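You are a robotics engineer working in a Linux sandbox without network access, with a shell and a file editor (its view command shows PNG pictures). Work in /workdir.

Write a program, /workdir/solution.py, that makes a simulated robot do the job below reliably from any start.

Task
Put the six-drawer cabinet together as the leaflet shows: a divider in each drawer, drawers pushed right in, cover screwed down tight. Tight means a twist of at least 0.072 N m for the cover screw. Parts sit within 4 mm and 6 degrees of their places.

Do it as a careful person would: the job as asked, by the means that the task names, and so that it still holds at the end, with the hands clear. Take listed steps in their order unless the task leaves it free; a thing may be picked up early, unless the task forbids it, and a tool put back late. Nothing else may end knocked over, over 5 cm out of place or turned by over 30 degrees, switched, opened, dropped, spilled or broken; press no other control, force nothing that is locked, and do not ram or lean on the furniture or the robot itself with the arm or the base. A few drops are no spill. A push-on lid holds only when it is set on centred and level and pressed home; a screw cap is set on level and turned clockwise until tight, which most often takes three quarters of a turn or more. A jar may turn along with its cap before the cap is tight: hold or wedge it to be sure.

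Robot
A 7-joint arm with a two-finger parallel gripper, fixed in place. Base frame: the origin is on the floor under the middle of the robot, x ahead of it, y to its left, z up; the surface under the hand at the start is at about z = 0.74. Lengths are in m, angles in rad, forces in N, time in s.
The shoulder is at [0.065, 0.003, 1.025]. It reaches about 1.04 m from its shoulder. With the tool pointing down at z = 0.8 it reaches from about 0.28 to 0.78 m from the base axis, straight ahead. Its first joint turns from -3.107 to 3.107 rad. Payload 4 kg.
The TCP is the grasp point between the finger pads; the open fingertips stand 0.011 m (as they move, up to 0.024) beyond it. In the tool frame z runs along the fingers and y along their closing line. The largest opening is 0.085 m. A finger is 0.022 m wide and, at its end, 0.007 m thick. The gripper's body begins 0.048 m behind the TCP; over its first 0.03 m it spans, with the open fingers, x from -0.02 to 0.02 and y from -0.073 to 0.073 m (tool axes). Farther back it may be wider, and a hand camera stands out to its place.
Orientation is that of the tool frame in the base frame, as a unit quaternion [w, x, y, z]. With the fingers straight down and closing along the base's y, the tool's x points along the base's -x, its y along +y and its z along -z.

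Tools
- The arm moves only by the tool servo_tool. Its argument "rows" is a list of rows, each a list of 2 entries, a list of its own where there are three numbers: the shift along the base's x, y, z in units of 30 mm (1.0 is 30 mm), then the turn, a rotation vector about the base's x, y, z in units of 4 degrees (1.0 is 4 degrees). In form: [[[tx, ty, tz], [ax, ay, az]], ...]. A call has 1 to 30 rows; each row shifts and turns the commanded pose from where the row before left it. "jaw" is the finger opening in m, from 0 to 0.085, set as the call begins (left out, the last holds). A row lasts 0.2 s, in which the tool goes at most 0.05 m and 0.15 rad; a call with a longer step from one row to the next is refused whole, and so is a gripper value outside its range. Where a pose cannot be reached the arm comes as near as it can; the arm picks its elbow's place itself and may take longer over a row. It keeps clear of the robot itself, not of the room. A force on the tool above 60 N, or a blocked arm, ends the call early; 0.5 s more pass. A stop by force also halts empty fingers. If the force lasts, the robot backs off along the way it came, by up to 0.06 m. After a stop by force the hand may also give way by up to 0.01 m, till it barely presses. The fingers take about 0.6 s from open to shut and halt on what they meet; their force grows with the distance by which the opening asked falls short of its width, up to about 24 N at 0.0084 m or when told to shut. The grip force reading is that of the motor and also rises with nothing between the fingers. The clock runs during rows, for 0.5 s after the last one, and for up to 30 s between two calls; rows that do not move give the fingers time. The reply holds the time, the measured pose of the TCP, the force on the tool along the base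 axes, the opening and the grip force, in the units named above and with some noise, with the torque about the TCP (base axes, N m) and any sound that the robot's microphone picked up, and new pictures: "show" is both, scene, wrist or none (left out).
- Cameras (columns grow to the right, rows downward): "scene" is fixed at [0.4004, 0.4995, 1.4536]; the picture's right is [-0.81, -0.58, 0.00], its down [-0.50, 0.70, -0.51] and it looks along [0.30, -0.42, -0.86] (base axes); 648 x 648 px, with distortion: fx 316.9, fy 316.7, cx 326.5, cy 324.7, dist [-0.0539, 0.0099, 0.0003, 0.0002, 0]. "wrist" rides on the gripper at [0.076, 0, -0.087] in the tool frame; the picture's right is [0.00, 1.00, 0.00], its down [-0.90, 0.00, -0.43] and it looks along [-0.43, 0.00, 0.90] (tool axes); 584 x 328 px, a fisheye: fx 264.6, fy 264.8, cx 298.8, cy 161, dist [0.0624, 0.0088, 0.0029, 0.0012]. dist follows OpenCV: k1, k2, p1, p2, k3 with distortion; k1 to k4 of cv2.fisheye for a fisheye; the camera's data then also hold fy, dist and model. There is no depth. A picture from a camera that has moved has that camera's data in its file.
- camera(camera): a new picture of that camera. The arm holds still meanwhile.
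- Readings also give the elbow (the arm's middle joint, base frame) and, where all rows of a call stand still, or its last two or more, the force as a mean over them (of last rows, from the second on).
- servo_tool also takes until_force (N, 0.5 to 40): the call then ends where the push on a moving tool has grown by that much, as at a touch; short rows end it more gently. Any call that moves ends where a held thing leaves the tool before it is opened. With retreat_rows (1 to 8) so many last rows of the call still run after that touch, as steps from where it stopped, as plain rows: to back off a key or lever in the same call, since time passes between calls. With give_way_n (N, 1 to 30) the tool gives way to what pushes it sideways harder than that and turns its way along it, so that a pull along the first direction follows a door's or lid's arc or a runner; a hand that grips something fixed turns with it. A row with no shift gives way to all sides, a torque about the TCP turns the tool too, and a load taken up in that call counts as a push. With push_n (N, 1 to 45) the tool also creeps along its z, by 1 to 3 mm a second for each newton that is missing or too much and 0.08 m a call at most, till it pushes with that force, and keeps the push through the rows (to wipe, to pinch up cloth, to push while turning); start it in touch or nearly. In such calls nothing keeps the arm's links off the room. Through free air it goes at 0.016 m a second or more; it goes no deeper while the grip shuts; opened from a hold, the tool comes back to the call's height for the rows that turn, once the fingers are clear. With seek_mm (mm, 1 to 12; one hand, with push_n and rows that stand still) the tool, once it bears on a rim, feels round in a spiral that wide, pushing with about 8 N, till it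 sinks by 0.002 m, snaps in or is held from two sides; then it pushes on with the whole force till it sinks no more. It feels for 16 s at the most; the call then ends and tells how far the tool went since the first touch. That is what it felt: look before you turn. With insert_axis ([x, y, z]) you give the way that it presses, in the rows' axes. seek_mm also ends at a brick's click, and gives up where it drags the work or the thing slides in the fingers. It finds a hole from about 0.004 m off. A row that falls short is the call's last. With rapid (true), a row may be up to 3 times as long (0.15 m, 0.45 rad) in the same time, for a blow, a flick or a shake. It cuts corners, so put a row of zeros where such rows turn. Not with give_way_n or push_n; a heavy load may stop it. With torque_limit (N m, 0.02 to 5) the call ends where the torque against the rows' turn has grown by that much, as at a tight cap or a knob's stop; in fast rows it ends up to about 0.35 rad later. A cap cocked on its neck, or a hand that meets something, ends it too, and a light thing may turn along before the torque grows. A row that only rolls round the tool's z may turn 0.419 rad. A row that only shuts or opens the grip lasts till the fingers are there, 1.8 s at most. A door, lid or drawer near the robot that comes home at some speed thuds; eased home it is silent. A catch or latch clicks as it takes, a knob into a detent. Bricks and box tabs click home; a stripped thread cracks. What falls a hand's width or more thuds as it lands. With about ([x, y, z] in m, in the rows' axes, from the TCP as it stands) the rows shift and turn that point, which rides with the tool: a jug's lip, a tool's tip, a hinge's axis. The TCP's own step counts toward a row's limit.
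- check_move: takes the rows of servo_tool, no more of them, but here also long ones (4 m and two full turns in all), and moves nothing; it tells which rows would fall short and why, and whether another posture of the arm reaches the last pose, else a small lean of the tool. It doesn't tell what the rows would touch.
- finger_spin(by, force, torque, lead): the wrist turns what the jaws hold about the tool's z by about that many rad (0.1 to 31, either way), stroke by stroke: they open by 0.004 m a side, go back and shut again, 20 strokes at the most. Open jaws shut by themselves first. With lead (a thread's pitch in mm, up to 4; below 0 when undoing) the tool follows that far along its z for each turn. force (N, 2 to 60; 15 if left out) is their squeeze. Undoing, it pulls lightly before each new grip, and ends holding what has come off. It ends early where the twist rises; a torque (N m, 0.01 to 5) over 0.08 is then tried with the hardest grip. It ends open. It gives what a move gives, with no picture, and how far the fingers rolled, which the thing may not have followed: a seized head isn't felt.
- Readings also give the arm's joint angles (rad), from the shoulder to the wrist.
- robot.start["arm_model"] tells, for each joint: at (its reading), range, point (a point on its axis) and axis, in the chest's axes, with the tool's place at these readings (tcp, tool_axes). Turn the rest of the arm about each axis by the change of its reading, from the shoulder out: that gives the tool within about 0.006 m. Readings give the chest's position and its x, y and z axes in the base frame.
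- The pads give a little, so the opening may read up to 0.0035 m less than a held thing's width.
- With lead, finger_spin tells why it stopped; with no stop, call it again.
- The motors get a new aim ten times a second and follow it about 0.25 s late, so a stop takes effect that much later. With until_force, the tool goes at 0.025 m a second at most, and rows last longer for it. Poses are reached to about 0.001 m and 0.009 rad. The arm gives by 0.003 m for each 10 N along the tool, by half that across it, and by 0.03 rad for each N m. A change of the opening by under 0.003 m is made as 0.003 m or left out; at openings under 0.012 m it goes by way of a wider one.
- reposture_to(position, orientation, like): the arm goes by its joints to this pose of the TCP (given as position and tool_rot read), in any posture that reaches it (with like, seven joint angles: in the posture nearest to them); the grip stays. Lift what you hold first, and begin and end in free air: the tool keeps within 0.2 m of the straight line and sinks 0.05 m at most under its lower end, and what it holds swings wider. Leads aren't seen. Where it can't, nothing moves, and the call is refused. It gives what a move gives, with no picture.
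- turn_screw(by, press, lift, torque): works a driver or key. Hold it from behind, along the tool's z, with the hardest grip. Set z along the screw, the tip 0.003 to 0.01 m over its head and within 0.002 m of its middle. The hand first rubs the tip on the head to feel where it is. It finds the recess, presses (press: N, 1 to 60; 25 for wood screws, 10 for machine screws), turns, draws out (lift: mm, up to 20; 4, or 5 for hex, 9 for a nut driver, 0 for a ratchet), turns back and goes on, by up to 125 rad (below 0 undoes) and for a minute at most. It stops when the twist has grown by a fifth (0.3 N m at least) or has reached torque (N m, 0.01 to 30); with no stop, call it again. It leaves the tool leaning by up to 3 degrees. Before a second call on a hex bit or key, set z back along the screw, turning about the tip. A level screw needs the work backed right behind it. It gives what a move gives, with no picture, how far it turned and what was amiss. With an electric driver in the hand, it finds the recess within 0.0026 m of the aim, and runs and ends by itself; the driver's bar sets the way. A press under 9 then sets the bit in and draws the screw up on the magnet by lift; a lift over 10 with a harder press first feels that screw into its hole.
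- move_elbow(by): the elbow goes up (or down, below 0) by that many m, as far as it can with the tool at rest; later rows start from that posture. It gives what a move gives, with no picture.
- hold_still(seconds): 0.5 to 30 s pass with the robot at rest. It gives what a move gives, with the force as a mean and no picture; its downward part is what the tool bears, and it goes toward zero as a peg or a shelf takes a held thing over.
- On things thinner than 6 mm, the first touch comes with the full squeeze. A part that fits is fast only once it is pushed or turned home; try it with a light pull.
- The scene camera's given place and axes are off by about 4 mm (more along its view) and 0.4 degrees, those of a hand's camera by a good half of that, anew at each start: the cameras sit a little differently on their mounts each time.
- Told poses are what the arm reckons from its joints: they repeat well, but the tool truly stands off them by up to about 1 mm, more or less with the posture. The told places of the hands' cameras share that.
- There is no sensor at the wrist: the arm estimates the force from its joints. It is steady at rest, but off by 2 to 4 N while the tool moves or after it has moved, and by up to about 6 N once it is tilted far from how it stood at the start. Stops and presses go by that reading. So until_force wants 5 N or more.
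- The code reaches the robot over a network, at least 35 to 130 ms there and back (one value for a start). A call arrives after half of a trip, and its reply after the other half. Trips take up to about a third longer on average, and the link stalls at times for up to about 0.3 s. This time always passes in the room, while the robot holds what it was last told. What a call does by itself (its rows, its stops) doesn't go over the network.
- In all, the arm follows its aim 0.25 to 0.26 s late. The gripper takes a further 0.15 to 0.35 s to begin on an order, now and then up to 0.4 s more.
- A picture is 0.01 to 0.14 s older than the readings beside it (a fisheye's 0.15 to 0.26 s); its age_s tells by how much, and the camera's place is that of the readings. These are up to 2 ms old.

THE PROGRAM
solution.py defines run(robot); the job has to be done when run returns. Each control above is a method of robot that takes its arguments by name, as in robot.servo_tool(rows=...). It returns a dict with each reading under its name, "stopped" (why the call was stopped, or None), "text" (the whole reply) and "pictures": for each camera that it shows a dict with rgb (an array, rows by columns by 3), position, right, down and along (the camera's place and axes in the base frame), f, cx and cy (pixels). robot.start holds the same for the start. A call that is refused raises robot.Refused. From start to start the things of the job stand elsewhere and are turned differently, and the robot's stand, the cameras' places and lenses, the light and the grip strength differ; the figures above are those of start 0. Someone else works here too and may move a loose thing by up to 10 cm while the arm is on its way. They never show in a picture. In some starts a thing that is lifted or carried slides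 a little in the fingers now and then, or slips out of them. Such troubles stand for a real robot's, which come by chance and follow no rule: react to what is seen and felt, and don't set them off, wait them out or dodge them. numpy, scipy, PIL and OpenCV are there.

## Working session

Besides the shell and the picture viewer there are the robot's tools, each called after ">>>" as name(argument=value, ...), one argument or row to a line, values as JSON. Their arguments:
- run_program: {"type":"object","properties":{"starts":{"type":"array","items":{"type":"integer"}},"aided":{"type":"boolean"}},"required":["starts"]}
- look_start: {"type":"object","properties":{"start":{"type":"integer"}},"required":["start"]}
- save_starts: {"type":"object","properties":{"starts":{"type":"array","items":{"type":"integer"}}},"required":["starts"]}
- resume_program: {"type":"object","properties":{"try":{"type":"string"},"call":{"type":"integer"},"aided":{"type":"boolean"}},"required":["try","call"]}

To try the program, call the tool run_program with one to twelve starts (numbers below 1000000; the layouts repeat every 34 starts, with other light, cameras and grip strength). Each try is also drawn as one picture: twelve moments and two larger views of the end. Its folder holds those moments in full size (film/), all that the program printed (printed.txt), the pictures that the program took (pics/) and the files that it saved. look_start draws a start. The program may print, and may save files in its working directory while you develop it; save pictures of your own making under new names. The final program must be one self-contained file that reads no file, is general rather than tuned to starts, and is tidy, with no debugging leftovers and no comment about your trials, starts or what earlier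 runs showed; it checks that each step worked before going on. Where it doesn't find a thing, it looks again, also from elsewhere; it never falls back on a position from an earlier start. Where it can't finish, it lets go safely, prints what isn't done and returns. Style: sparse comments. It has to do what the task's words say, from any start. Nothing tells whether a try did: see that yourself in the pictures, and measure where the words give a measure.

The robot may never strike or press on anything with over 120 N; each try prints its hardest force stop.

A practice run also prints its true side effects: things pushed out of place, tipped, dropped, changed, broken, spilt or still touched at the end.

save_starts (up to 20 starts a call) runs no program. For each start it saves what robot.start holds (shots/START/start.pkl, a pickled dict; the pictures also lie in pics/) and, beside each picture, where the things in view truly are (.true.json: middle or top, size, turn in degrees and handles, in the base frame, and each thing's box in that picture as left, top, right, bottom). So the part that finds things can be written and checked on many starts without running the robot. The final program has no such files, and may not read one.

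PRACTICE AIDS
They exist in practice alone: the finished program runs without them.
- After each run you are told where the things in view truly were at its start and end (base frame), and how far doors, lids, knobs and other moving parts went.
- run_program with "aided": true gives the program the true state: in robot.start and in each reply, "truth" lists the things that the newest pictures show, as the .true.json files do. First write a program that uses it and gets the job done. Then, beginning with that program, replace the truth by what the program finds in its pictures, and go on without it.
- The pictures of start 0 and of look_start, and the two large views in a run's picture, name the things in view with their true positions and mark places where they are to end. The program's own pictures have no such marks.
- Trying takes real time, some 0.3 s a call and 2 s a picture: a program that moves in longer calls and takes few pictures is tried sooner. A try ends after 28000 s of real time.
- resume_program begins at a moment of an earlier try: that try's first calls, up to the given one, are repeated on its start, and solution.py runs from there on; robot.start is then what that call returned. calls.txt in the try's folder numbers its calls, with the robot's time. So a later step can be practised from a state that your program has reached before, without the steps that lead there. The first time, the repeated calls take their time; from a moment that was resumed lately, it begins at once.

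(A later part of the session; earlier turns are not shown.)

```bash
cd /workdir; ls; wc -l src/*.py dev/*.py
```

```text
build.sh
dev
pics
runs
shots
solution.py
src
start0
v
  158 src/a_geom.py
  129 src/b_arm.py
  115 src/c_parts.py
  233 src/d_sight.py
   52 src/e_map.py
  246 src/f_cell.py
   79 src/g_job.py
   51 dev/base.py
   25 dev/base2.py
   22 dev/c1.py
   11 dev/c2.py
   16 dev/c3.py
   22 dev/c4.py
   21 dev/c5.py
   26 dev/cam.py
    9 dev/e1.py
   39 dev/e2.py
   23 dev/e3.py
   35 dev/fv.py
   12 dev/grid.py
   31 dev/kin.py
   16 dev/lib.py
   23 dev/m1.py
   22 dev/m2.py
   38 dev/m3.py
   29 dev/m4.py
   82 dev/meas.py
   17 dev/mont.py
   10 dev/q1.py
    8 dev/q2.py
   15 dev/tab.py
   19 dev/tab2.py
    9 dev/up.py
    8 dev/vw.py
   86 dev/wrap.py
 1737 total
```

```bash
cd /workdir; cat src/a_geom.py src/b_arm.py
```

```text
"""Assembles the six-drawer cabinet: parts are located by fitting box models to the wrist camera's pictures."""
import copy
import itertools

import cv2
import numpy as np
from scipy import ndimage
from scipy.spatial import cKDTree
from scipy.spatial.transform import Rotation

MM = 1e-3
DEG = np.pi / 180
UP = np.array([0.0, 0.0, 1.0])


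# ---------------------------------------------------------------- poses (4 x 4 matrices)

def pose(at=(0, 0, 0), axes=None):
    T = np.eye(4)
    T[:3, 3] = at
    if axes is not None:
        T[:3, :3] = axes
    return T


def shift(x=0.0, y=0.0, z=0.0):
    return pose((x, y, z))


def turn(x=0.0, y=0.0, z=0.0):
    return pose(axes=Rotation.from_rotvec([x, y, z]).as_matrix())


def flat(x, y, z, yaw):
    return shift(x, y, z) @ turn(z=yaw)


def inv(T):
    return pose(-T[:3, :3].T @ T[:3, 3], T[:3, :3].T)


def apply(T, points):
    return np.asarray(points) @ T[:3, :3].T + T[:3, 3]


def rotvec(T):
    return Rotation.from_matrix(T[:3, :3]).as_rotvec()


def yaw_of(T):
    return np.arctan2(T[1, 0] - T[0, 1], T[0, 0] + T[1, 1])


def wrap(angle):
    return (angle + np.pi) % (2 * np.pi) - np.pi


def unit(v):
    return v / np.maximum(np.linalg.norm(v, axis=-1, keepdims=True), 1e-12)


def gap(A, B):
    """Distance and angle between two poses."""
    return np.linalg.norm(A[:3, 3] - B[:3, 3]), np.linalg.norm(rotvec(inv(A) @ B))


def nudge(T, step, pivot):
    """T shifted by step[:3] and turned by step[3:], both in the axes of the pose pivot."""
    return pivot @ pose(step[:3]) @ turn(*step[3:]) @ inv(pivot) @ T


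DOWN, ABOUT = turn(y=np.pi), turn(z=np.pi)
MOUNT = pose((0.0756, 0.0, -0.0868), np.array([[0, -0.90260, -0.43048], [1, 0, 0], [0, -0.43048, 0.90260]]))


# ---------------------------------------------------------------- shapes

class Shape:
    """Boxes (x0, x1, y0, y1, z0, z1) and level rings (x, y, z, radius) in mm, with points along their edges."""

    def __init__(self, boxes, rings=(), hidden=(), step=2.5):
        drawn = np.sort(np.array(boxes, float).reshape(-1, 3, 2), axis=2) * MM
        self.boxes = np.concatenate([drawn, np.sort(np.array(hidden, float).reshape(-1, 3, 2), axis=2) * MM])
        self.low, self.high = self.boxes[:, :, 0].min(0), self.boxes[:, :, 1].max(0)
        self.centre = (self.low + self.high) / 2
        points, tangents = [], []
        for box, axis in itertools.product(drawn, range(3)):
            length = box[axis, 1] - box[axis, 0]
            if length < 4 * MM and len(drawn) > 1:
                continue
            spots = np.linspace(0.4, 0.6, 7) if length < 4 * MM else np.linspace(0, 1, max(3, int(length / step / MM) + 1))[1:-1]
            a, b = np.delete(np.eye(3), axis, 0)
            for i, j in itertools.product((0, 1), repeat=2):
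                line = np.outer(box[axis, 0] + length * spots, np.eye(3)[axis])
                line += a * (box[:, i] @ a) + b * (box[:, j] @ b)
                filled = [self.holds(line + 5e-5 * (u * a + v * b)) for u in (-1, 1) for v in (-1, 1)]
                line = line[np.sum(filled, 0) % 2 == 1]
                points.append(line)
                tangents.append(np.tile(np.eye(3)[axis] * length, (len(line), 1)))
        for x, y, z, radius in rings:
            t = np.arange(12) * np.pi / 6
            points.append(np.c_[x + radius * np.cos(t), y + radius * np.sin(t), z + 0 * t] * MM)
            tangents.append(np.c_[-np.sin(t), np.cos(t), 0 * t] * radius * MM)
        self.points, self.tangents = np.concatenate(points), np.concatenate(tangents)
        self.corners = np.array(list(itertools.product(*zip(self.low, self.high))))

    def holds(self, points, margin=0.0):
        p = points[:, None, :]
        return ((p > self.boxes[:, :, 0] - margin) & (p < self.boxes[:, :, 1] + margin)).all(2).any(1)

    def outline(self, eye):
        """The edge points in sight of the eye, with tangents as long as the edges run straight."""
        seen = ~hides(self.boxes, eye, self.points)
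        return self.points[seen], self.tangents[seen]

    def only(self, chosen):
        part = copy.copy(self)
        part.points, part.tangents = self.points[chosen], self.tangents[chosen]
        return part

    def marks(self):
        """The shape with only those edges that tell its front from its back."""
        return self.only(cKDTree(self.points * [-1, -1, 1]).query(self.points)[0] > 1.8 * MM)


class Lines:
    """Straight edges (two ends in mm) and their mirror images in y, never hidden."""

    def __init__(self, ends):
        ends = np.concatenate([ends, np.array(ends) * [1, -1, 1]]) * MM
        self.points = np.concatenate([np.linspace(a, b, 6) for a, b in ends])
        self.tangents = np.repeat(ends[:, 1] - ends[:, 0], 6, 0)

    def outline(self, eye):
        return self.points, self.tangents


def hides(boxes, eye, points):
    """Which points the boxes hide from the eye."""
    ray = points - eye
    ray[ray == 0] = 1e-12
    end = 1 - 3e-4 / np.linalg.norm(ray, axis=1)
    slope = (1 / ray).T.copy()
    hidden = np.zeros(len(points), bool)
    for box in boxes + [2e-5, -2e-5] - eye[:, None]:
        a, b = box[:, :1] * slope, box[:, 1:] * slope
        enter, leave = np.minimum(a, b).max(0), np.maximum(a, b).min(0)
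        hidden |= (enter < leave) & (leave > 0) & (enter < end)
    return hidden


def mirrored(items, axes='x'):
    """Boxes together with their mirror images."""
    items = [list(item) for item in items]
    for axis in axes:
        k = 2 * 'xy'.index(axis)
        items += [item[:k] + [-item[k + 1], -item[k]] + item[k + 2:] for item in items]
    return items


# ---------------------------------------------------------------- the arm

class Kinematics:
    def __init__(self, start):
        model, chest = start['arm_model'], np.array(start['chest axes'], float).T
        self.range = np.array(model['range'])
        self.points = np.array(model['point']) @ chest.T + start['chest position']
        self.axes = unit(np.array(model['axis']) @ chest.T)
        self.tool = pose(chest @ model['tcp'] + start['chest position'], chest @ np.array(model['tool_axes']).T)
        self.shoulder = np.r_[self.points[0, :2], self.points[1, 2]]
        self.hand = np.linalg.norm(self.tool[:3, 3] - self.points[5])
        self.span = np.linalg.norm(self.points[[3, 5]] - [self.shoulder, self.points[3]], axis=1).sum()

    def polar(self, p):
        d = p[:2] - self.shoulder[:2]
        return np.hypot(*d), np.arctan2(d[1], d[0])

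    def spare(self, T):
        """How much farther the arm could stretch at this pose."""
        return self.span - np.linalg.norm(T[:3, 3] - self.hand * T[:3, 2] - self.shoulder)

    def joints(self, T):
        """Joint angles for a pose, with the elbow up."""
        wrist = T[:3, 3] - self.hand * T[:3, 2]
        radius, bearing = self.polar(wrist)
        upper = np.linalg.norm(self.points[3] - self.shoulder)
        fore = self.span - upper
        d = min(np.linalg.norm(wrist - self.shoulder), self.span - 1e-4)
        elbow = np.arccos(np.clip((d * d - upper ** 2 - fore ** 2) / (2 * upper * fore), -1, 1))
        lift = np.arctan2(radius, wrist[2] - self.shoulder[2]) - np.arctan2(fore * np.sin(elbow), upper + fore * np.cos(elbow))
        R = inv(turn(z=bearing) @ turn(y=lift + elbow)) @ T @ turn(z=np.pi)
        return np.array([bearing, lift, 0, elbow, -np.arctan2(R[1, 2], R[0, 2]),
                         np.arccos(np.clip(R[2, 2], -1, 1)), -np.arctan2(R[2, 1], -R[2, 0])])

    def strain(self, T):
        """Grows from zero as a pose nears the arm's limits; over 1 it is hardly within reach."""
        q = self.joints(T)
        margin = np.minimum(q - self.range[:, 0], self.range[:, 1] - q)
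        return max(0, 1 - (self.spare(T) - 0.008) / 0.03, 1 - margin[[1, 3, 5]].min() / 0.25, 0.9 - margin[6] / 0.6)


def lean_and_yaw(T):
    """A tool's orientation as a yaw from DOWN and a lean that follows it."""
    axis = np.cross(-UP, T[:3, 2])
    lean = unit(axis) * np.arctan2(np.linalg.norm(axis), -T[2, 2])
    return lean, yaw_of(turn(*-lean) @ T @ DOWN)


def tool_pose(at, yaw, lean=(0, 0, 0)):
    return pose(at) @ turn(*lean) @ turn(z=yaw) @ DOWN


class Arm:
    def __init__(self, robot):
        self.robot, self.kin = robot, Kinematics(robot.start)
        self.note(robot.start)

    def note(self, reply, aim=None, free=False):
        """Takes in a reply. Rows go on from the commanded pose, which the measured one scatters about."""
        w, x, y, z = reply['tool_rot']
        self.tool = pose(reply['position'], Rotation.from_quat([x, y, z, w]).as_matrix())
        if aim is None or reply['stopped'] or gap(aim, self.tool)[0] > 6 * MM:
            self.aim, self.readings = self.tool, 1
        elif not free:
            self.aim = aim
        else:
            self.readings = min(self.readings + 1, 6)
            self.aim = nudge(aim, np.r_[apply(inv(aim), self.tool[:3, 3]), rotvec(inv(aim) @ self.tool)] / self.readings, aim)
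        self.joints, self.force = np.array(reply['joint angles']), np.array(reply['force'])
        self.width, self.stopped, self.reply = reply['width'], reply['stopped'], reply
        return reply

    def between(self, A, B, pace, spin):
        """Poses on the way from A to B; the wrist turns the way that its last joint allows."""
        (lean_a, yaw_a), (lean_b, yaw_b) = lean_and_yaw(A), lean_and_yaw(B)
        sweep = wrap(yaw_b - yaw_a)
        if abs(sweep) > 0.3:
            qa, qb = self.kin.joints(A), self.kin.joints(B)
            needed = qb[6] - qa[6] + qb[0] - qa[0]
            sweep = needed + wrap(sweep - needed)
        count = int(max(np.linalg.norm(B[:3, 3] - A[:3, 3]) / pace,
                        np.hypot(sweep, np.linalg.norm(lean_b - lean_a)) / spin)) + 1
        return [tool_pose(A[:3, 3] + t * (B[:3, 3] - A[:3, 3]), yaw_a + t * sweep, lean_a + t * (lean_b - lean_a))
                for t in np.arange(1, count + 1) / count]

    def move(self, *goals, pace=0.04, spin=0.11, rest=0, show='none', **options):
        """Goes through the poses in straight lines; False if the arm was stopped on the way."""
        path = [self.aim]
        for goal in goals:
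            path += self.between(path[-1], goal, pace, spin)
        path += path[-1:] * rest
        rows = [[((B[:3, 3] - A[:3, 3]) / 0.03).tolist(), (rotvec(B @ inv(A)) / (4 * DEG)).tolist()]
                for A, B in zip(path, path[1:])]
        for i in range(0, len(rows), 30):
            reply = self.robot.servo_tool(rows=rows[i:i + 30], show=show if i + 30 >= len(rows) else 'none', **options)
            self.note(reply, path[min(i + 30, len(rows))], bool(goals) and 'until_force' not in options)
            if self.stopped:
                return False
        return True

    def reposture(self, T):
        x, y, z, w = Rotation.from_matrix(T[:3, :3]).as_quat().tolist()
        self.note(self.robot.reposture_to(position=T[:3, 3].tolist(), orientation=[w, x, y, z],
                                          like=self.kin.joints(T).tolist()))

    def open(self, width, show='none'):
        self.note(self.robot.servo_tool(rows=[[[0, 0, 0], [0, 0, 0]]], jaw=float(width), show=show), self.aim)

    def within_reach(self, T):
        """The pose, drawn toward the shoulder as far as the arm needs."""
        while self.kin.spare(T) < 0.012:
            T = pose(0.004 * unit((self.kin.shoulder - T[:3, 3]) * [1, 1, 0])) @ T
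        return T

    def route(self, goal, height):
        """Poses that lead up, round the shoulder at the given height and over to the goal."""
        ends = [self.aim, goal]
        above = [self.within_reach(shift(z=max(0, height - T[2, 3])) @ T) for T in ends]
        (radius_a, bearing_a), (radius_b, bearing_b) = (self.kin.polar(T[:3, 3]) for T in above)
        steps = self.between(*above, 0.03, 0.1)
        for i, T in enumerate(steps[:-1], 1):
            t = i / len(steps)
            radius = radius_a + t * (radius_b - radius_a)
            radius -= max(0, radius - 0.55) * min(1, abs(bearing_b - bearing_a) / 0.6) * np.sin(np.pi * t)
            bearing = bearing_a + t * (bearing_b - bearing_a)
            T[:2, 3] = self.kin.shoulder[:2] + radius * np.array([np.cos(bearing), np.sin(bearing)])
        return above[:1] + [self.within_reach(T) for T in steps] + [goal]
```

```bash
cd /workdir; cat src/c_parts.py src/e_map.py
```

```text
# ---------------------------------------------------------------- the parts (mm, origin at the middle of the foot)

BAYS = (-0.057, 0.0, 0.057)
SLOTS = [(i - 2.5) * 34 for i in range(6)]
LANDS = [-102.6] + [y + side for y in SLOTS for side in (-2.2, 2.2)] + [102.6]

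FRAME = Shape([[-100, 100, -57.8, 57.8, 4, 15.6]]
              + mirrored([[87.9, 100, -57.8, 57.8, 15.6, 88], [84.25, 87.9, -54.5, 48.5, 15.6, 49.8],
                          [27.2, 29.9, -53.75, 48.3, 15.6, 49.8]])
              + mirrored([[84.25, 87.9, 54.5, 57.8, 15.6, 88]], 'xy'),
              rings=[(x, 0, 88, 2.67) for x in (-94, 94)], hidden=mirrored([[92, 96, 38, 42, 88, 92]], 'xy'))
COVER = Shape([[-100, 100, -58, 58, 0, 5]], rings=[(x, y, 5, 2.65) for x in (-94, 94) for y in (-40, 0, 40)],
              hidden=[[-52, 52, -6, 6, 5, 44]])
SHELF = Shape([[-87, 87, -51, 51, 0, 3.5]] + mirrored([[27.2, 29.9, -51, 51, 3.5, 36.8], [84.4, 87, -51, 51, 3.5, 36.8]]))
PANEL = Shape([[-87, 87, -1.8, 1.8, 0, 71]], step=5)
STAND = Shape([[-70, 70, -19.2, 19.2, 0, 5]] + mirrored([[-70, 70, 2.6, 19.2, 5, 19]], 'y'))
DRAWER = Shape([[-26, 26, -50, 50, 0, 3.3], [-11, 11, -63, -50, 4, 13.5]] + mirrored([[23.4, 26, -50, 50, 3.3, 32]])
               + mirrored([[-23.4, 23.4, 47.4, 50, 3.3, 32]], 'y'), hidden=mirrored([[20.5, 23.4, 2, 4.5, 3.3, 30]], 'xy'))
DIVIDER = Shape([[-22.5, 22.5, -1.5, 1.5, 0, 27]], step=3)
RACK = Shape([[-29.8, 29.8, -102.6, 102.6, 0, 5], [-29.8, 29.8, 102.6, 145, 0, 12.9]]
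             + [[-29.8, 29.8, a, b, 5, 13.6] for a, b in zip(LANDS[::2], LANDS[1::2])])
PADS = Lines([[(-10.9, 42.6, -22), (-10.9, 42.6, 5)], [(-6, 42.6, 11), (6, 42.6, 11)], [(11, 45.5, 7.3), (11, 48, 7.3)],
              [(11, 44.1, -22), (11, 44.1, 5)], [(11, 49.2, -22), (11, 49.2, 5)], [(11, 45.5, -26.4), (11, 48, -26.4)]])


def fingertip(width):
    """How far the fingertips stand beyond the TCP."""
    return 0.0242 - 0.05715 * (1 - np.sqrt(1 - (width / 0.1143 - 0.087) ** 2))


def finger_boxes(width):
    half, tip = width * 500, fingertip(width) / MM
    boxes = mirrored([[-11.5, 11.5, half - 0.5, half + 8, tip - 38, tip + 0.5],
                      [-14, 14, half + 2, half + 17, tip - 48, tip - 22],
                      [-20, 20, 0.6 * half, half + 30, -48, tip - 42]], 'y') + [[-22, 22, -73, 73, -80, -48]]
    return np.array(boxes).reshape(-1, 3, 2) * MM


def hand_points(width):
    """Points all over the fingers, the gripper's body and the camera."""
    rear = np.array([[-42, 42, -48, 48, -170, -85], [42, 102, -40, 40, -130, -78]]).reshape(-1, 3, 2) * MM
    return np.concatenate([list(itertools.product(*[np.linspace(a, b, 2 + int((b - a) / 0.02)) for a, b in box]))
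                           for box in np.concatenate([finger_boxes(width), rear])])


class Grip:
    """A pinch with the fingertips at a point (mm) of a part, leaning about the closing line."""

    def __init__(self, at, yaw, thick, lean=0, fits=True):
        self.width, self.opening, self.lean = thick * MM, (thick + 15) * MM, lean
        self.fits = fits
        self.pose = flat(*np.array(at) * MM, yaw * DEG) @ turn(y=lean * DEG) @ DOWN @ shift(z=-fingertip(self.width))


def grips(spots, leans, fits=True):
    return [Grip(at, yaw + half, thick, lean, fits) for at, yaw, thick in spots for half in (0, 180) for lean in leans]


class Kind:
    """What a part looks like from above (colours on levels, outline), and how it can be held."""

    def __init__(self, name, shape, colours, levels, count=1, holds=(), even=True):
        self.name, self.shape, self.colours, self.levels = name, shape, colours, levels
        self.count, self.grips, self.even = count, holds, even
        self.plate = len(shape.boxes) == 1
        self.foot = shape.boxes[0] if shape is DRAWER else np.c_[shape.low, shape.high]


SLIGHT, STEEP = range(-20, 21, 10), range(-50, 51, 10)
DRAWER_GRIPS = (grips([((0, -48.7, 18), 0, 2.6)], [0])
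                + grips([((0, y, 18), 0, 2.6) for y in (-48.7, 48.7)] + [((0, y, 16), 90, 52) for y in (-25, 0, 25)]
                        + [((x, y, 17), 90, 2.6) for x in (-24.7, 24.7) for y in (-25, 25)], STEEP, False))
SHELF_GRIPS = (grips([((0, 0, 15), 90, 59.8)], SLIGHT)
               + grips([((0, y, 17), 90, 59.8) for y in (-25, 0, 25)] + [((x, 0, 15), 90, 2.7) for x in (-85.7, 85.7)], STEEP, False))
# The panel is held off its middle, so that the camera looks down past one end.
PANEL_GRIPS = [Grip((side * max(0, 22 + 2.1 * lean), 0, 48), 90 + side * 90, 3.6, lean) for side in (-1, 1) for lean in SLIGHT]
KINDS = {kind.name: kind for kind in [
    Kind('frame', FRAME, ['teal'], (0.015, 0.045), 1, grips([((0, 0, 28), 90, 59.8)], SLIGHT, False), even=False),
    Kind('cover', COVER, ['teal'], (0.003,), 1, grips([((0, 0, 26), 0, 12)], SLIGHT) + grips([((0, 0, 26), 0, 12)], STEEP, False)),
    Kind('blue drawer', DRAWER, ['blue'], (0.003, 0.028), 3, DRAWER_GRIPS, even=False),
    Kind('yellow drawer', DRAWER, ['yellow'], (0.003, 0.028), 3, DRAWER_GRIPS, even=False),
    Kind('rack', RACK, ['wood', 'grey'], (0.003, 0.015), even=False),
    Kind('shelf', SHELF, ['grey'], (0.003, 0.015), 1, SHELF_GRIPS),
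    Kind('stand', STAND, ['wood'], (0.003, 0.015)),
    Kind('back panel', PANEL, ['wood'], (), 1, PANEL_GRIPS),
    Kind('divider', DIVIDER, ['grey'], (), 6, grips([((0, 0, 13), 0, 3)], [0])),
]}


class Part:
    def __init__(self, name, place, base=None):
        self.name, self.kind, self.shape, self.pose = name, KINDS[name], KINDS[name].shape, place
        self.base, self.load, self.fitted = None, [], False
        self.rest_on(base)

    def move_to(self, place):
        for part in self.load:
            part.move_to(place @ inv(self.pose) @ part.pose)
        self.pose = place

    def rest_on(self, base):
        if self.base:
            self.base.load.remove(self)
        self.base = base
        if base:
            base.load.append(self)

    def family(self):
        return [self] + [part for rider in self.load for part in rider.family()]

    @property
    def centre(self):
        return apply(self.pose, self.shape.centre)


# ---------------------------------------------------------------- the table seen from above

CELL = 0.004
GRID = np.stack(np.meshgrid(np.arange(0, 1.15, CELL), np.arange(-0.75, 0.85, CELL), indexing='ij'), -1)


class Plan:
    """The colours that a set of pictures shows on levels above the table."""

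    def __init__(self, views, height, table):
        self.views, self.height, self.table, self.levels = views, height, table, {}

    def level(self, z):
        if z not in self.levels:
            points = np.c_[GRID.reshape(-1, 2), np.full(GRID[..., 0].size, self.height + z)]
            labels = [np.where(view.shows(points), view.colours(points, self.table), -1) for view in self.views]
            self.levels[z] = np.array(labels, np.int8).reshape(-1, *GRID.shape[:2])
        return self.levels[z]

    def share(self, colours, heights):
        """Per cell, the share of the pictures that show one of the colours; zero where none looks."""
        labels = np.concatenate([self.level(z) for z in heights])
        return np.isin(labels, [COLOURS.index(c) for c in colours]).sum(0) / np.maximum((labels >= 0).sum(0), 1)

    def top(self):
        """The cells of the table top, with what stands on it."""
        patches, _ = ndimage.label(ndimage.binary_opening(self.share(['table'], [0]) > 0.6, iterations=2))
        sizes = np.bincount(patches.ravel())[1:]
        cells = np.argwhere(np.isin(patches, 1 + np.flatnonzero(sizes > 0.2 * sizes.max(initial=0))))
        inside = np.zeros(patches.shape, np.uint8)
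        if len(cells):
            cv2.fillConvexPoly(inside, cv2.convexHull(cells[:, ::-1].astype(np.int32)), 1)
        return inside > 0

    def oblongs(self, colours, heights, size, count):
        """The poses (up to a half turn) of the patches most like an oblong of this size and colour."""
        fill = np.float32(np.clip((self.share(colours, heights) - 0.35) / 0.5, 0, 1))
        xy = np.stack(np.meshgrid(*[np.arange(-40, 41) * CELL] * 2, indexing='ij'), -1)
        yaws, scores = np.arange(0, 180, 4) * DEG, []
        for yaw in yaws:
            out = (np.abs(xy @ turn(z=yaw)[:2, :2]) - np.array(size) / 2).max(2)
            inner, outer = np.clip(0.5 - out / CELL, 0, 1), np.clip(3.5 - out / CELL, 0, 1)
            scores.append(cv2.filter2D(fill, -1, np.float32(inner / inner.sum() - 0.8 * (outer - inner) / (outer - inner).sum())))
        best, which, found = np.max(scores, 0) * self.top(), np.argmax(scores, 0), []
        while len(found) < count and best.max() > 0.25:
            cell = np.unravel_index(best.argmax(), best.shape)
            found.append(flat(*GRID[cell], self.height, yaws[which[cell]]))
            local = (GRID - GRID[cell]) @ found[-1][:2, :2]
            best[(np.abs(local) < np.array(size) / 2 + 0.4 * min(size)).all(2)] = 0
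        return found
```

```bash
cd /workdir; cat src/d_sight.py
```

```text
# ---------------------------------------------------------------- pictures

# log(red / green) and log(blue / green), less the table's
TINTS = {'table': [(0, 0)], 'grey': [(-0.06, 0.15)], 'teal': [(-0.3, 0.28)], 'wood': [(0.2, -0.1)],
         'blue': [(-0.4, 0.75), (-0.7, 1.0)], 'yellow': [(0.2, -0.8), (0.22, -1.5)], 'other': [(-0.6, -0.3), (0.7, -0.3)]}
COLOURS = list(TINTS)


class View:
    """A picture of the wrist camera, with the tool's pose and the opening at that moment."""

    def __init__(self, picture, width, mount):
        self.lens, self.width = picture, width
        self.image = picture['rgb'].astype(np.float32)
        axes = Rotation.from_matrix(np.stack([picture['right'], picture['down'], picture['along']], 1)).as_matrix()
        self.tool = pose(picture['position'], axes) @ inv(MOUNT)
        self.camera = self.tool @ mount
        grain = np.abs(self.image - cv2.GaussianBlur(self.image, (0, 0), 2))
        self.faint = 0.8 + 1.1 * np.median(grain)
        self.labels = None

    def project(self, points):
        p, lens = apply(inv(self.camera), points), self.lens
        r = np.hypot(p[..., 0], p[..., 1]) + 1e-12
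        angle = np.arctan2(r, p[..., 2])
        scale = angle * np.polyval(list(lens['dist'][3::-1]) + [1], angle ** 2) / r
        return np.stack([p[..., 0] * scale * lens['f'] + lens['cx'], p[..., 1] * scale * lens['fy'] + lens['cy']], -1)

    def shows(self, points, others=(), border=4):
        """Which points lie in the picture, not hidden by the hand or the other parts."""
        pixels, eye = self.project(points), self.camera[:3, 3]
        seen = ((pixels > border) & (pixels < np.array(self.image.shape[1::-1]) - 1 - border)).all(1)
        for boxes, T in [(finger_boxes(self.width), self.tool)] + [(part.shape.boxes, part.pose) for part in others]:
            seen[seen] = ~hides(boxes, apply(inv(T), eye), apply(inv(T), points[seen]))
        return seen

    def tones(self, blur=1.2):
        """Per pixel: the two colour ratios and the brightness, as logarithms."""
        r, g, b = np.log(cv2.GaussianBlur(self.image, (0, 0), blur) + 3).transpose(2, 0, 1)
        return np.stack([r - g, b - g, g], -1)

    def colours(self, points, table):
        """The index in COLOURS of what the picture shows at these points."""
        if self.labels is None:
            tones = self.tones() - table
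            away = [np.min([np.linalg.norm(tones[..., :2] - tint, axis=-1) for tint in TINTS[name]], 0) for name in COLOURS]
            self.labels = np.argmin(away, 0)
            self.labels[(self.labels < 2) & (tones[..., 2] < -1.2)] = COLOURS.index('other')
        pixels = np.clip(np.rint(self.project(points)).astype(int), 0, np.array(self.image.shape[1::-1]) - 1)
        return self.labels[pixels[:, 1], pixels[:, 0]]


def table_tone(views):
    tones = np.concatenate([view.tones(2)[10:200:3, 100:-100:3].reshape(-1, 3) for view in views])
    counts, *bins = np.histogram2d(tones[:, 0], tones[:, 1], 100, [[-1, 1], [-1, 1]])
    counts = ndimage.gaussian_filter(counts, 1)
    # The table is the most yellowish of the colours that fill much of the pictures.
    peaks = np.argwhere((counts == ndimage.maximum_filter(counts, 5)) & (counts > 0.3 * counts.max()))
    i, j = peaks[peaks[:, 1].argmin()]
    return np.median(tones[np.linalg.norm(tones[:, :2] - [bins[0][i] + 0.01, bins[1][j] + 0.01], axis=1) < 0.05], 0)


# ---------------------------------------------------------------- fitting a shape's edges to pictures

class Edges:
    """The edges that a picture shows across a shape's outline, up to reach pixels from it."""

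    def __init__(self, view, shape, T, others, reach, most=900):
        self.view = view
        local, tangents = shape.outline(apply(inv(T), view.camera[:3, 3]))
        points, tangents = apply(T, local), tangents @ T[:3, :3].T
        pixels = view.project(points)
        along = (view.project(points + 1e-3 * tangents) - pixels) / 1e-3
        length = np.linalg.norm(along, axis=1)
        keep = np.flatnonzero((isinstance(shape, Lines) | view.shows(points, others)) & (length > 2))
        keep = keep[::len(keep) // most + 1]
        self.local, self.pixels, self.normals = local[keep], pixels[keep], unit(along[keep])[:, ::-1] * [-1, 1]
        self.worth = np.minimum(2 * np.linalg.norm(np.cross(unit(points - view.camera[:3, 3]), unit(tangents)), axis=1), 1)[keep]
        along = unit(along[keep]) * np.clip(length[keep, None] / 10, 0.25, 1)
        steps = np.arange(-np.ceil(2 * reach) - 5, np.ceil(2 * reach) + 6) / 2
        self.offsets = steps[4:-4]
        self.peaks = self.strength = np.zeros((0, len(self.offsets)))
        if len(keep):
            xy = (self.pixels[:, None] + steps[:, None] * self.normals[:, None]).astype(np.float32)
            profile = np.mean([cv2.remap(view.image, xy + np.float32(k * along[:, None]), None, cv2.INTER_CUBIC,
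                                         borderMode=cv2.BORDER_REPLICATE) for k in (-2.4, -1.2, 0, 1.2, 2.4)], 0)
            slope = np.linalg.norm(2 * ndimage.gaussian_filter1d(profile, 1.3, axis=1, order=1), axis=2)[:, 3:-3]
            before, at, after = slope[:, :-2], slope[:, 1:-1], slope[:, 2:]
            self.peaks = self.offsets + 0.25 * (before - after) / np.minimum(before - 2 * at + after, -1e-6)
            self.strength = np.clip((at / view.faint - 1) / 2.5, 0, 1) * ((at > before) & (at >= after))

    def match(self, spread):
        """Takes the likeliest edge for each point; gives how many points' worth of the outline are borne out."""
        merit = self.strength * np.exp(-0.5 * (np.clip(self.peaks / spread, -9, 9)) ** 2)
        best = np.arange(len(merit)), merit.argmax(1)
        self.weights = self.strength[best]
        self.found = self.pixels + self.normals * np.where(self.weights > 0, self.peaks[best], 0)[:, None]
        return merit[best] @ self.worth

    def misfit(self, T, pivot):
        """Pixels from the outline to the matched edges, and how the outline answers to a nudge about the pivot."""
        points = apply(T, self.local)
        pixels = self.view.project(points)
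        pull = np.stack([((self.view.project(points + 1e-5 * axis) - pixels) * self.normals).sum(1) / 1e-5
                         for axis in pivot[:3, :3].T], 1)
        return ((self.found - pixels) * self.normals).sum(1), np.c_[pull, np.cross(apply(inv(pivot), points), pull)]

    def trust(self, miss, spread):
        return self.weights * self.worth / (1 + (miss / spread) ** 2) ** 2 / 0.7 ** 2


def slack(x=0.0, y=0.0, z=0.0, rx=0.0, ry=0.0, rz=0.0):
    """How far a pose may be off, in mm and degrees."""
    return np.array([x * MM, y * MM, z * MM, rx * DEG, ry * DEG, rz * DEG]) + 1e-7


def search(shape, T, views, doubt, pivot, others):
    """The nudge within the doubt that puts most of the outline on edges, tried over the three widest ways."""
    sets = [Edges(view, shape, T, others, 1, 900 // len(views)) for view in views]
    for edges in sets:
        edges.match(1)
    motion = np.concatenate([edges.misfit(T, pivot)[1] for edges in sets]) * doubt
    if len(motion) < 3:
        return np.zeros(6)
    travel = np.sqrt(np.mean(motion ** 2, 0))
    ways = np.argsort(-travel)[:3]
    counts = np.clip(np.ceil(travel[ways] / 0.6), 1, 14).astype(int)
    blur = max(0.6, 0.8 * (travel[ways] / counts).max())
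    reach = min(np.percentile(np.abs(motion[:, ways]).sum(1), 90) + 2, 45)
    sets = [Edges(view, shape, T, others, reach, 900 // len(views)) for view in views]
    strength = np.concatenate([edges.strength * edges.worth[:, None] for edges in sets])
    merit = ndimage.grey_dilation(np.log(strength + 1e-3), mode='nearest',
                                  structure=-0.5 * (np.arange(-12, 13)[None] / 2 / blur) ** 2)
    merit = np.exp(merit).astype(np.float32)
    merit[:, [0, -1]] = 0
    grid = np.array(list(itertools.product(*[np.linspace(-1, 1, 2 * n + 1) for n in counts])), np.float32)
    columns = np.float32(2 * motion[:, ways]) @ grid.T + np.float32(merit.shape[1] / 2)
    score = np.take_along_axis(merit, np.clip(columns, 0, merit.shape[1] - 1).astype(np.int32), 1).mean(0)
    step = np.zeros(6)
    step[ways] = grid[np.argmax(score * (1 - 0.03 * (grid ** 2).sum(1)))]
    return step * doubt


def fit(shape, T, views, doubt, pivot=None, others=()):
    """The pose near T that suits the pictures, the share of the outline that they bear out, and its point count."""
    pivot = T if pivot is None else pivot
    step = search(shape, T, views, doubt, pivot, others)
    for spread in (1.5, 1.0, 0.7):
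        sets = [Edges(view, shape, nudge(T, step, pivot), others, 2 * spread) for view in views]
        merit, count = sum(edges.match(spread) for edges in sets), sum(edges.worth.sum() for edges in sets)
        for _ in range(3):
            normal, pull = np.diag(4 / doubt ** 2), -4 * step / doubt ** 2
            for edges in sets:
                miss, motion = edges.misfit(nudge(T, step, pivot), pivot)
                weighed = motion.T * edges.trust(miss, spread)
                normal, pull = normal + weighed @ motion, pull + weighed @ miss
            step = step + np.linalg.solve(normal, pull)
    return nudge(T, step, pivot), merit / max(count, 8), count


def fit_held(shape, T, view, pivot, others):
    """As fit, for a part between the pads: it can slide and swivel along them, and hardly move across them."""
    best = fit(shape, T, [view], slack(1.5, 0.7, 1.2, 0.7, 1.2, 0.7), pivot, others)
    for swivel in (0, -5, 5, -10, 10, -16, 16):
        slid = fit(shape, nudge(T, slack(z=2, ry=swivel), pivot), [view], slack(6, 0.7, 6, 0.7, 3.5, 0.7), pivot, others)
        margin = 0.04 + 0.002 * abs(swivel)
        if slid[1] - margin > best[1]:
            best = slid[0], slid[1] - margin, slid[2]
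    return best


def plate_end(shape, T, view):
    """How far along its length a plate seen edge-on stands from T, by the lower corner nearer the camera."""
    side, offsets = np.sign(apply(inv(T), view.camera[:3, 3])[0]), np.arange(-55, 56) * 1e-4
    points = [[(side * (shape.high[0] + x), y * shape.high[1], 0) for y in (-0.5, -0.25, 0, 0.25, 0.5)] for x in offsets]
    profile = cv2.remap(view.image, np.float32(view.project(apply(T, points))), None, cv2.INTER_CUBIC).mean(1)
    slope = np.linalg.norm(5 * ndimage.gaussian_filter1d(profile, 3.5, axis=0, order=1), axis=1)[10:-10]
    peaks = (slope[1:-1] > np.maximum(slope[:-2], slope[2:])) & (slope[1:-1] > max(0.3 * slope.max(), 1.5 * view.faint))
    return side * offsets[11:-11][peaks][0] if peaks.any() else np.inf


def support(shape, T, views, others=()):
    """The share of the outline that the pictures bear out; a middling one if little of it is seen."""
    sets = [Edges(view, shape, T, others, 2) for view in views]
    return (sum(edges.match(0.8) for edges in sets) + 3) / (sum(edges.worth.sum() for edges in sets) + 10)


def facing(shape, T, views, others=()):
    """By how much the pictures favour the pose over the same turned about."""
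    return support(shape.marks(), T, views, others) - support(shape.marks(), T @ ABOUT, views, others)


def calibrate(views, parts, mount, height):
    """Adjusts the camera's mount, the table's height, the parts' poses and the arm's small errors to one another."""
    pairs = []
    for (i, view), (j, part) in itertools.product(enumerate(views), enumerate(parts)):
        others = [other for other in parts if other is not part]
        if view.shows(apply(part.pose, part.shape.corners)).sum() >= 4:
            T, share, count = fit(part.shape, part.pose, [view], slack(9, 9, 4, rz=4), others=others)
            if share > 0.35 and count > 60:
                pairs.append((i, j, T, others))
    doubt = np.concatenate([slack(3, 3, 3, 0.3, 0.3, 0.3), [0.5 * MM]] + [slack(0.4, 0.4, 0.4, 0.04, 0.04, 0.04)] * len(views)
                           + [slack(30, 30, 0, rz=20)] * len(parts))
    state, tools, places = np.zeros(len(doubt)), [view.tool for view in views], [part.pose for part in parts]
    sets = [Edges(views[i], parts[j].shape, T, others, 2) for i, j, T, others in pairs]
    pads = [Edges(view, PADS, fit(PADS, view.tool, [view], slack(5, 5, 8))[0], (), 2) for view in views[::2]]
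    for spread in (8, 3, 1.5, 1.0, 0.7, 0.7):
        if spread < 1.5:
            sets = [Edges(views[i], parts[j].shape, parts[j].pose, others, 2 * spread) for i, j, _, others in pairs]
        normal, pull = np.diag(1 / doubt ** 2), -state / doubt ** 2
        for (i, j, _, _), edges in zip(pairs, sets):
            edges.match(min(spread, 1))
            miss, by_part = edges.misfit(parts[j].pose, places[j])
            by_mount, by_arm = (-edges.misfit(parts[j].pose, pivot)[1] for pivot in (views[i].camera, tools[i]))
            motion = np.c_[by_mount, by_part[:, 2], by_arm, by_part]
            columns = np.r_[0:7, 7 + 6 * i + np.arange(6), 7 + 6 * (len(views) + j) + np.arange(6)]
            weighed = motion.T * edges.trust(miss, spread)
            normal[np.ix_(columns, columns)] += weighed @ motion
            pull[columns] += weighed @ miss
        for edges, step in zip(pads, state[7:].reshape(-1, 6)[::2]):
            edges.match(1)
            miss, motion = edges.misfit(nudge(edges.view.tool, step, edges.view.tool), edges.view.camera)
            normal[:6, :6] += motion.T * edges.trust(miss, spread) @ motion
            pull[:6] -= motion.T * edges.trust(miss, spread) @ miss
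        state += np.linalg.solve(normal, pull)
        steps, fixed = state[7:].reshape(-1, 6), nudge(mount, state[:6], mount)
        for view, tool, step in zip(views, tools, steps):
            view.camera = nudge(tool, step, tool) @ fixed
        for part, place, step in zip(parts, places, steps[len(views):]):
            part.pose = shift(z=state[6]) @ nudge(place, step, place)
    return fixed, height + state[6]
```

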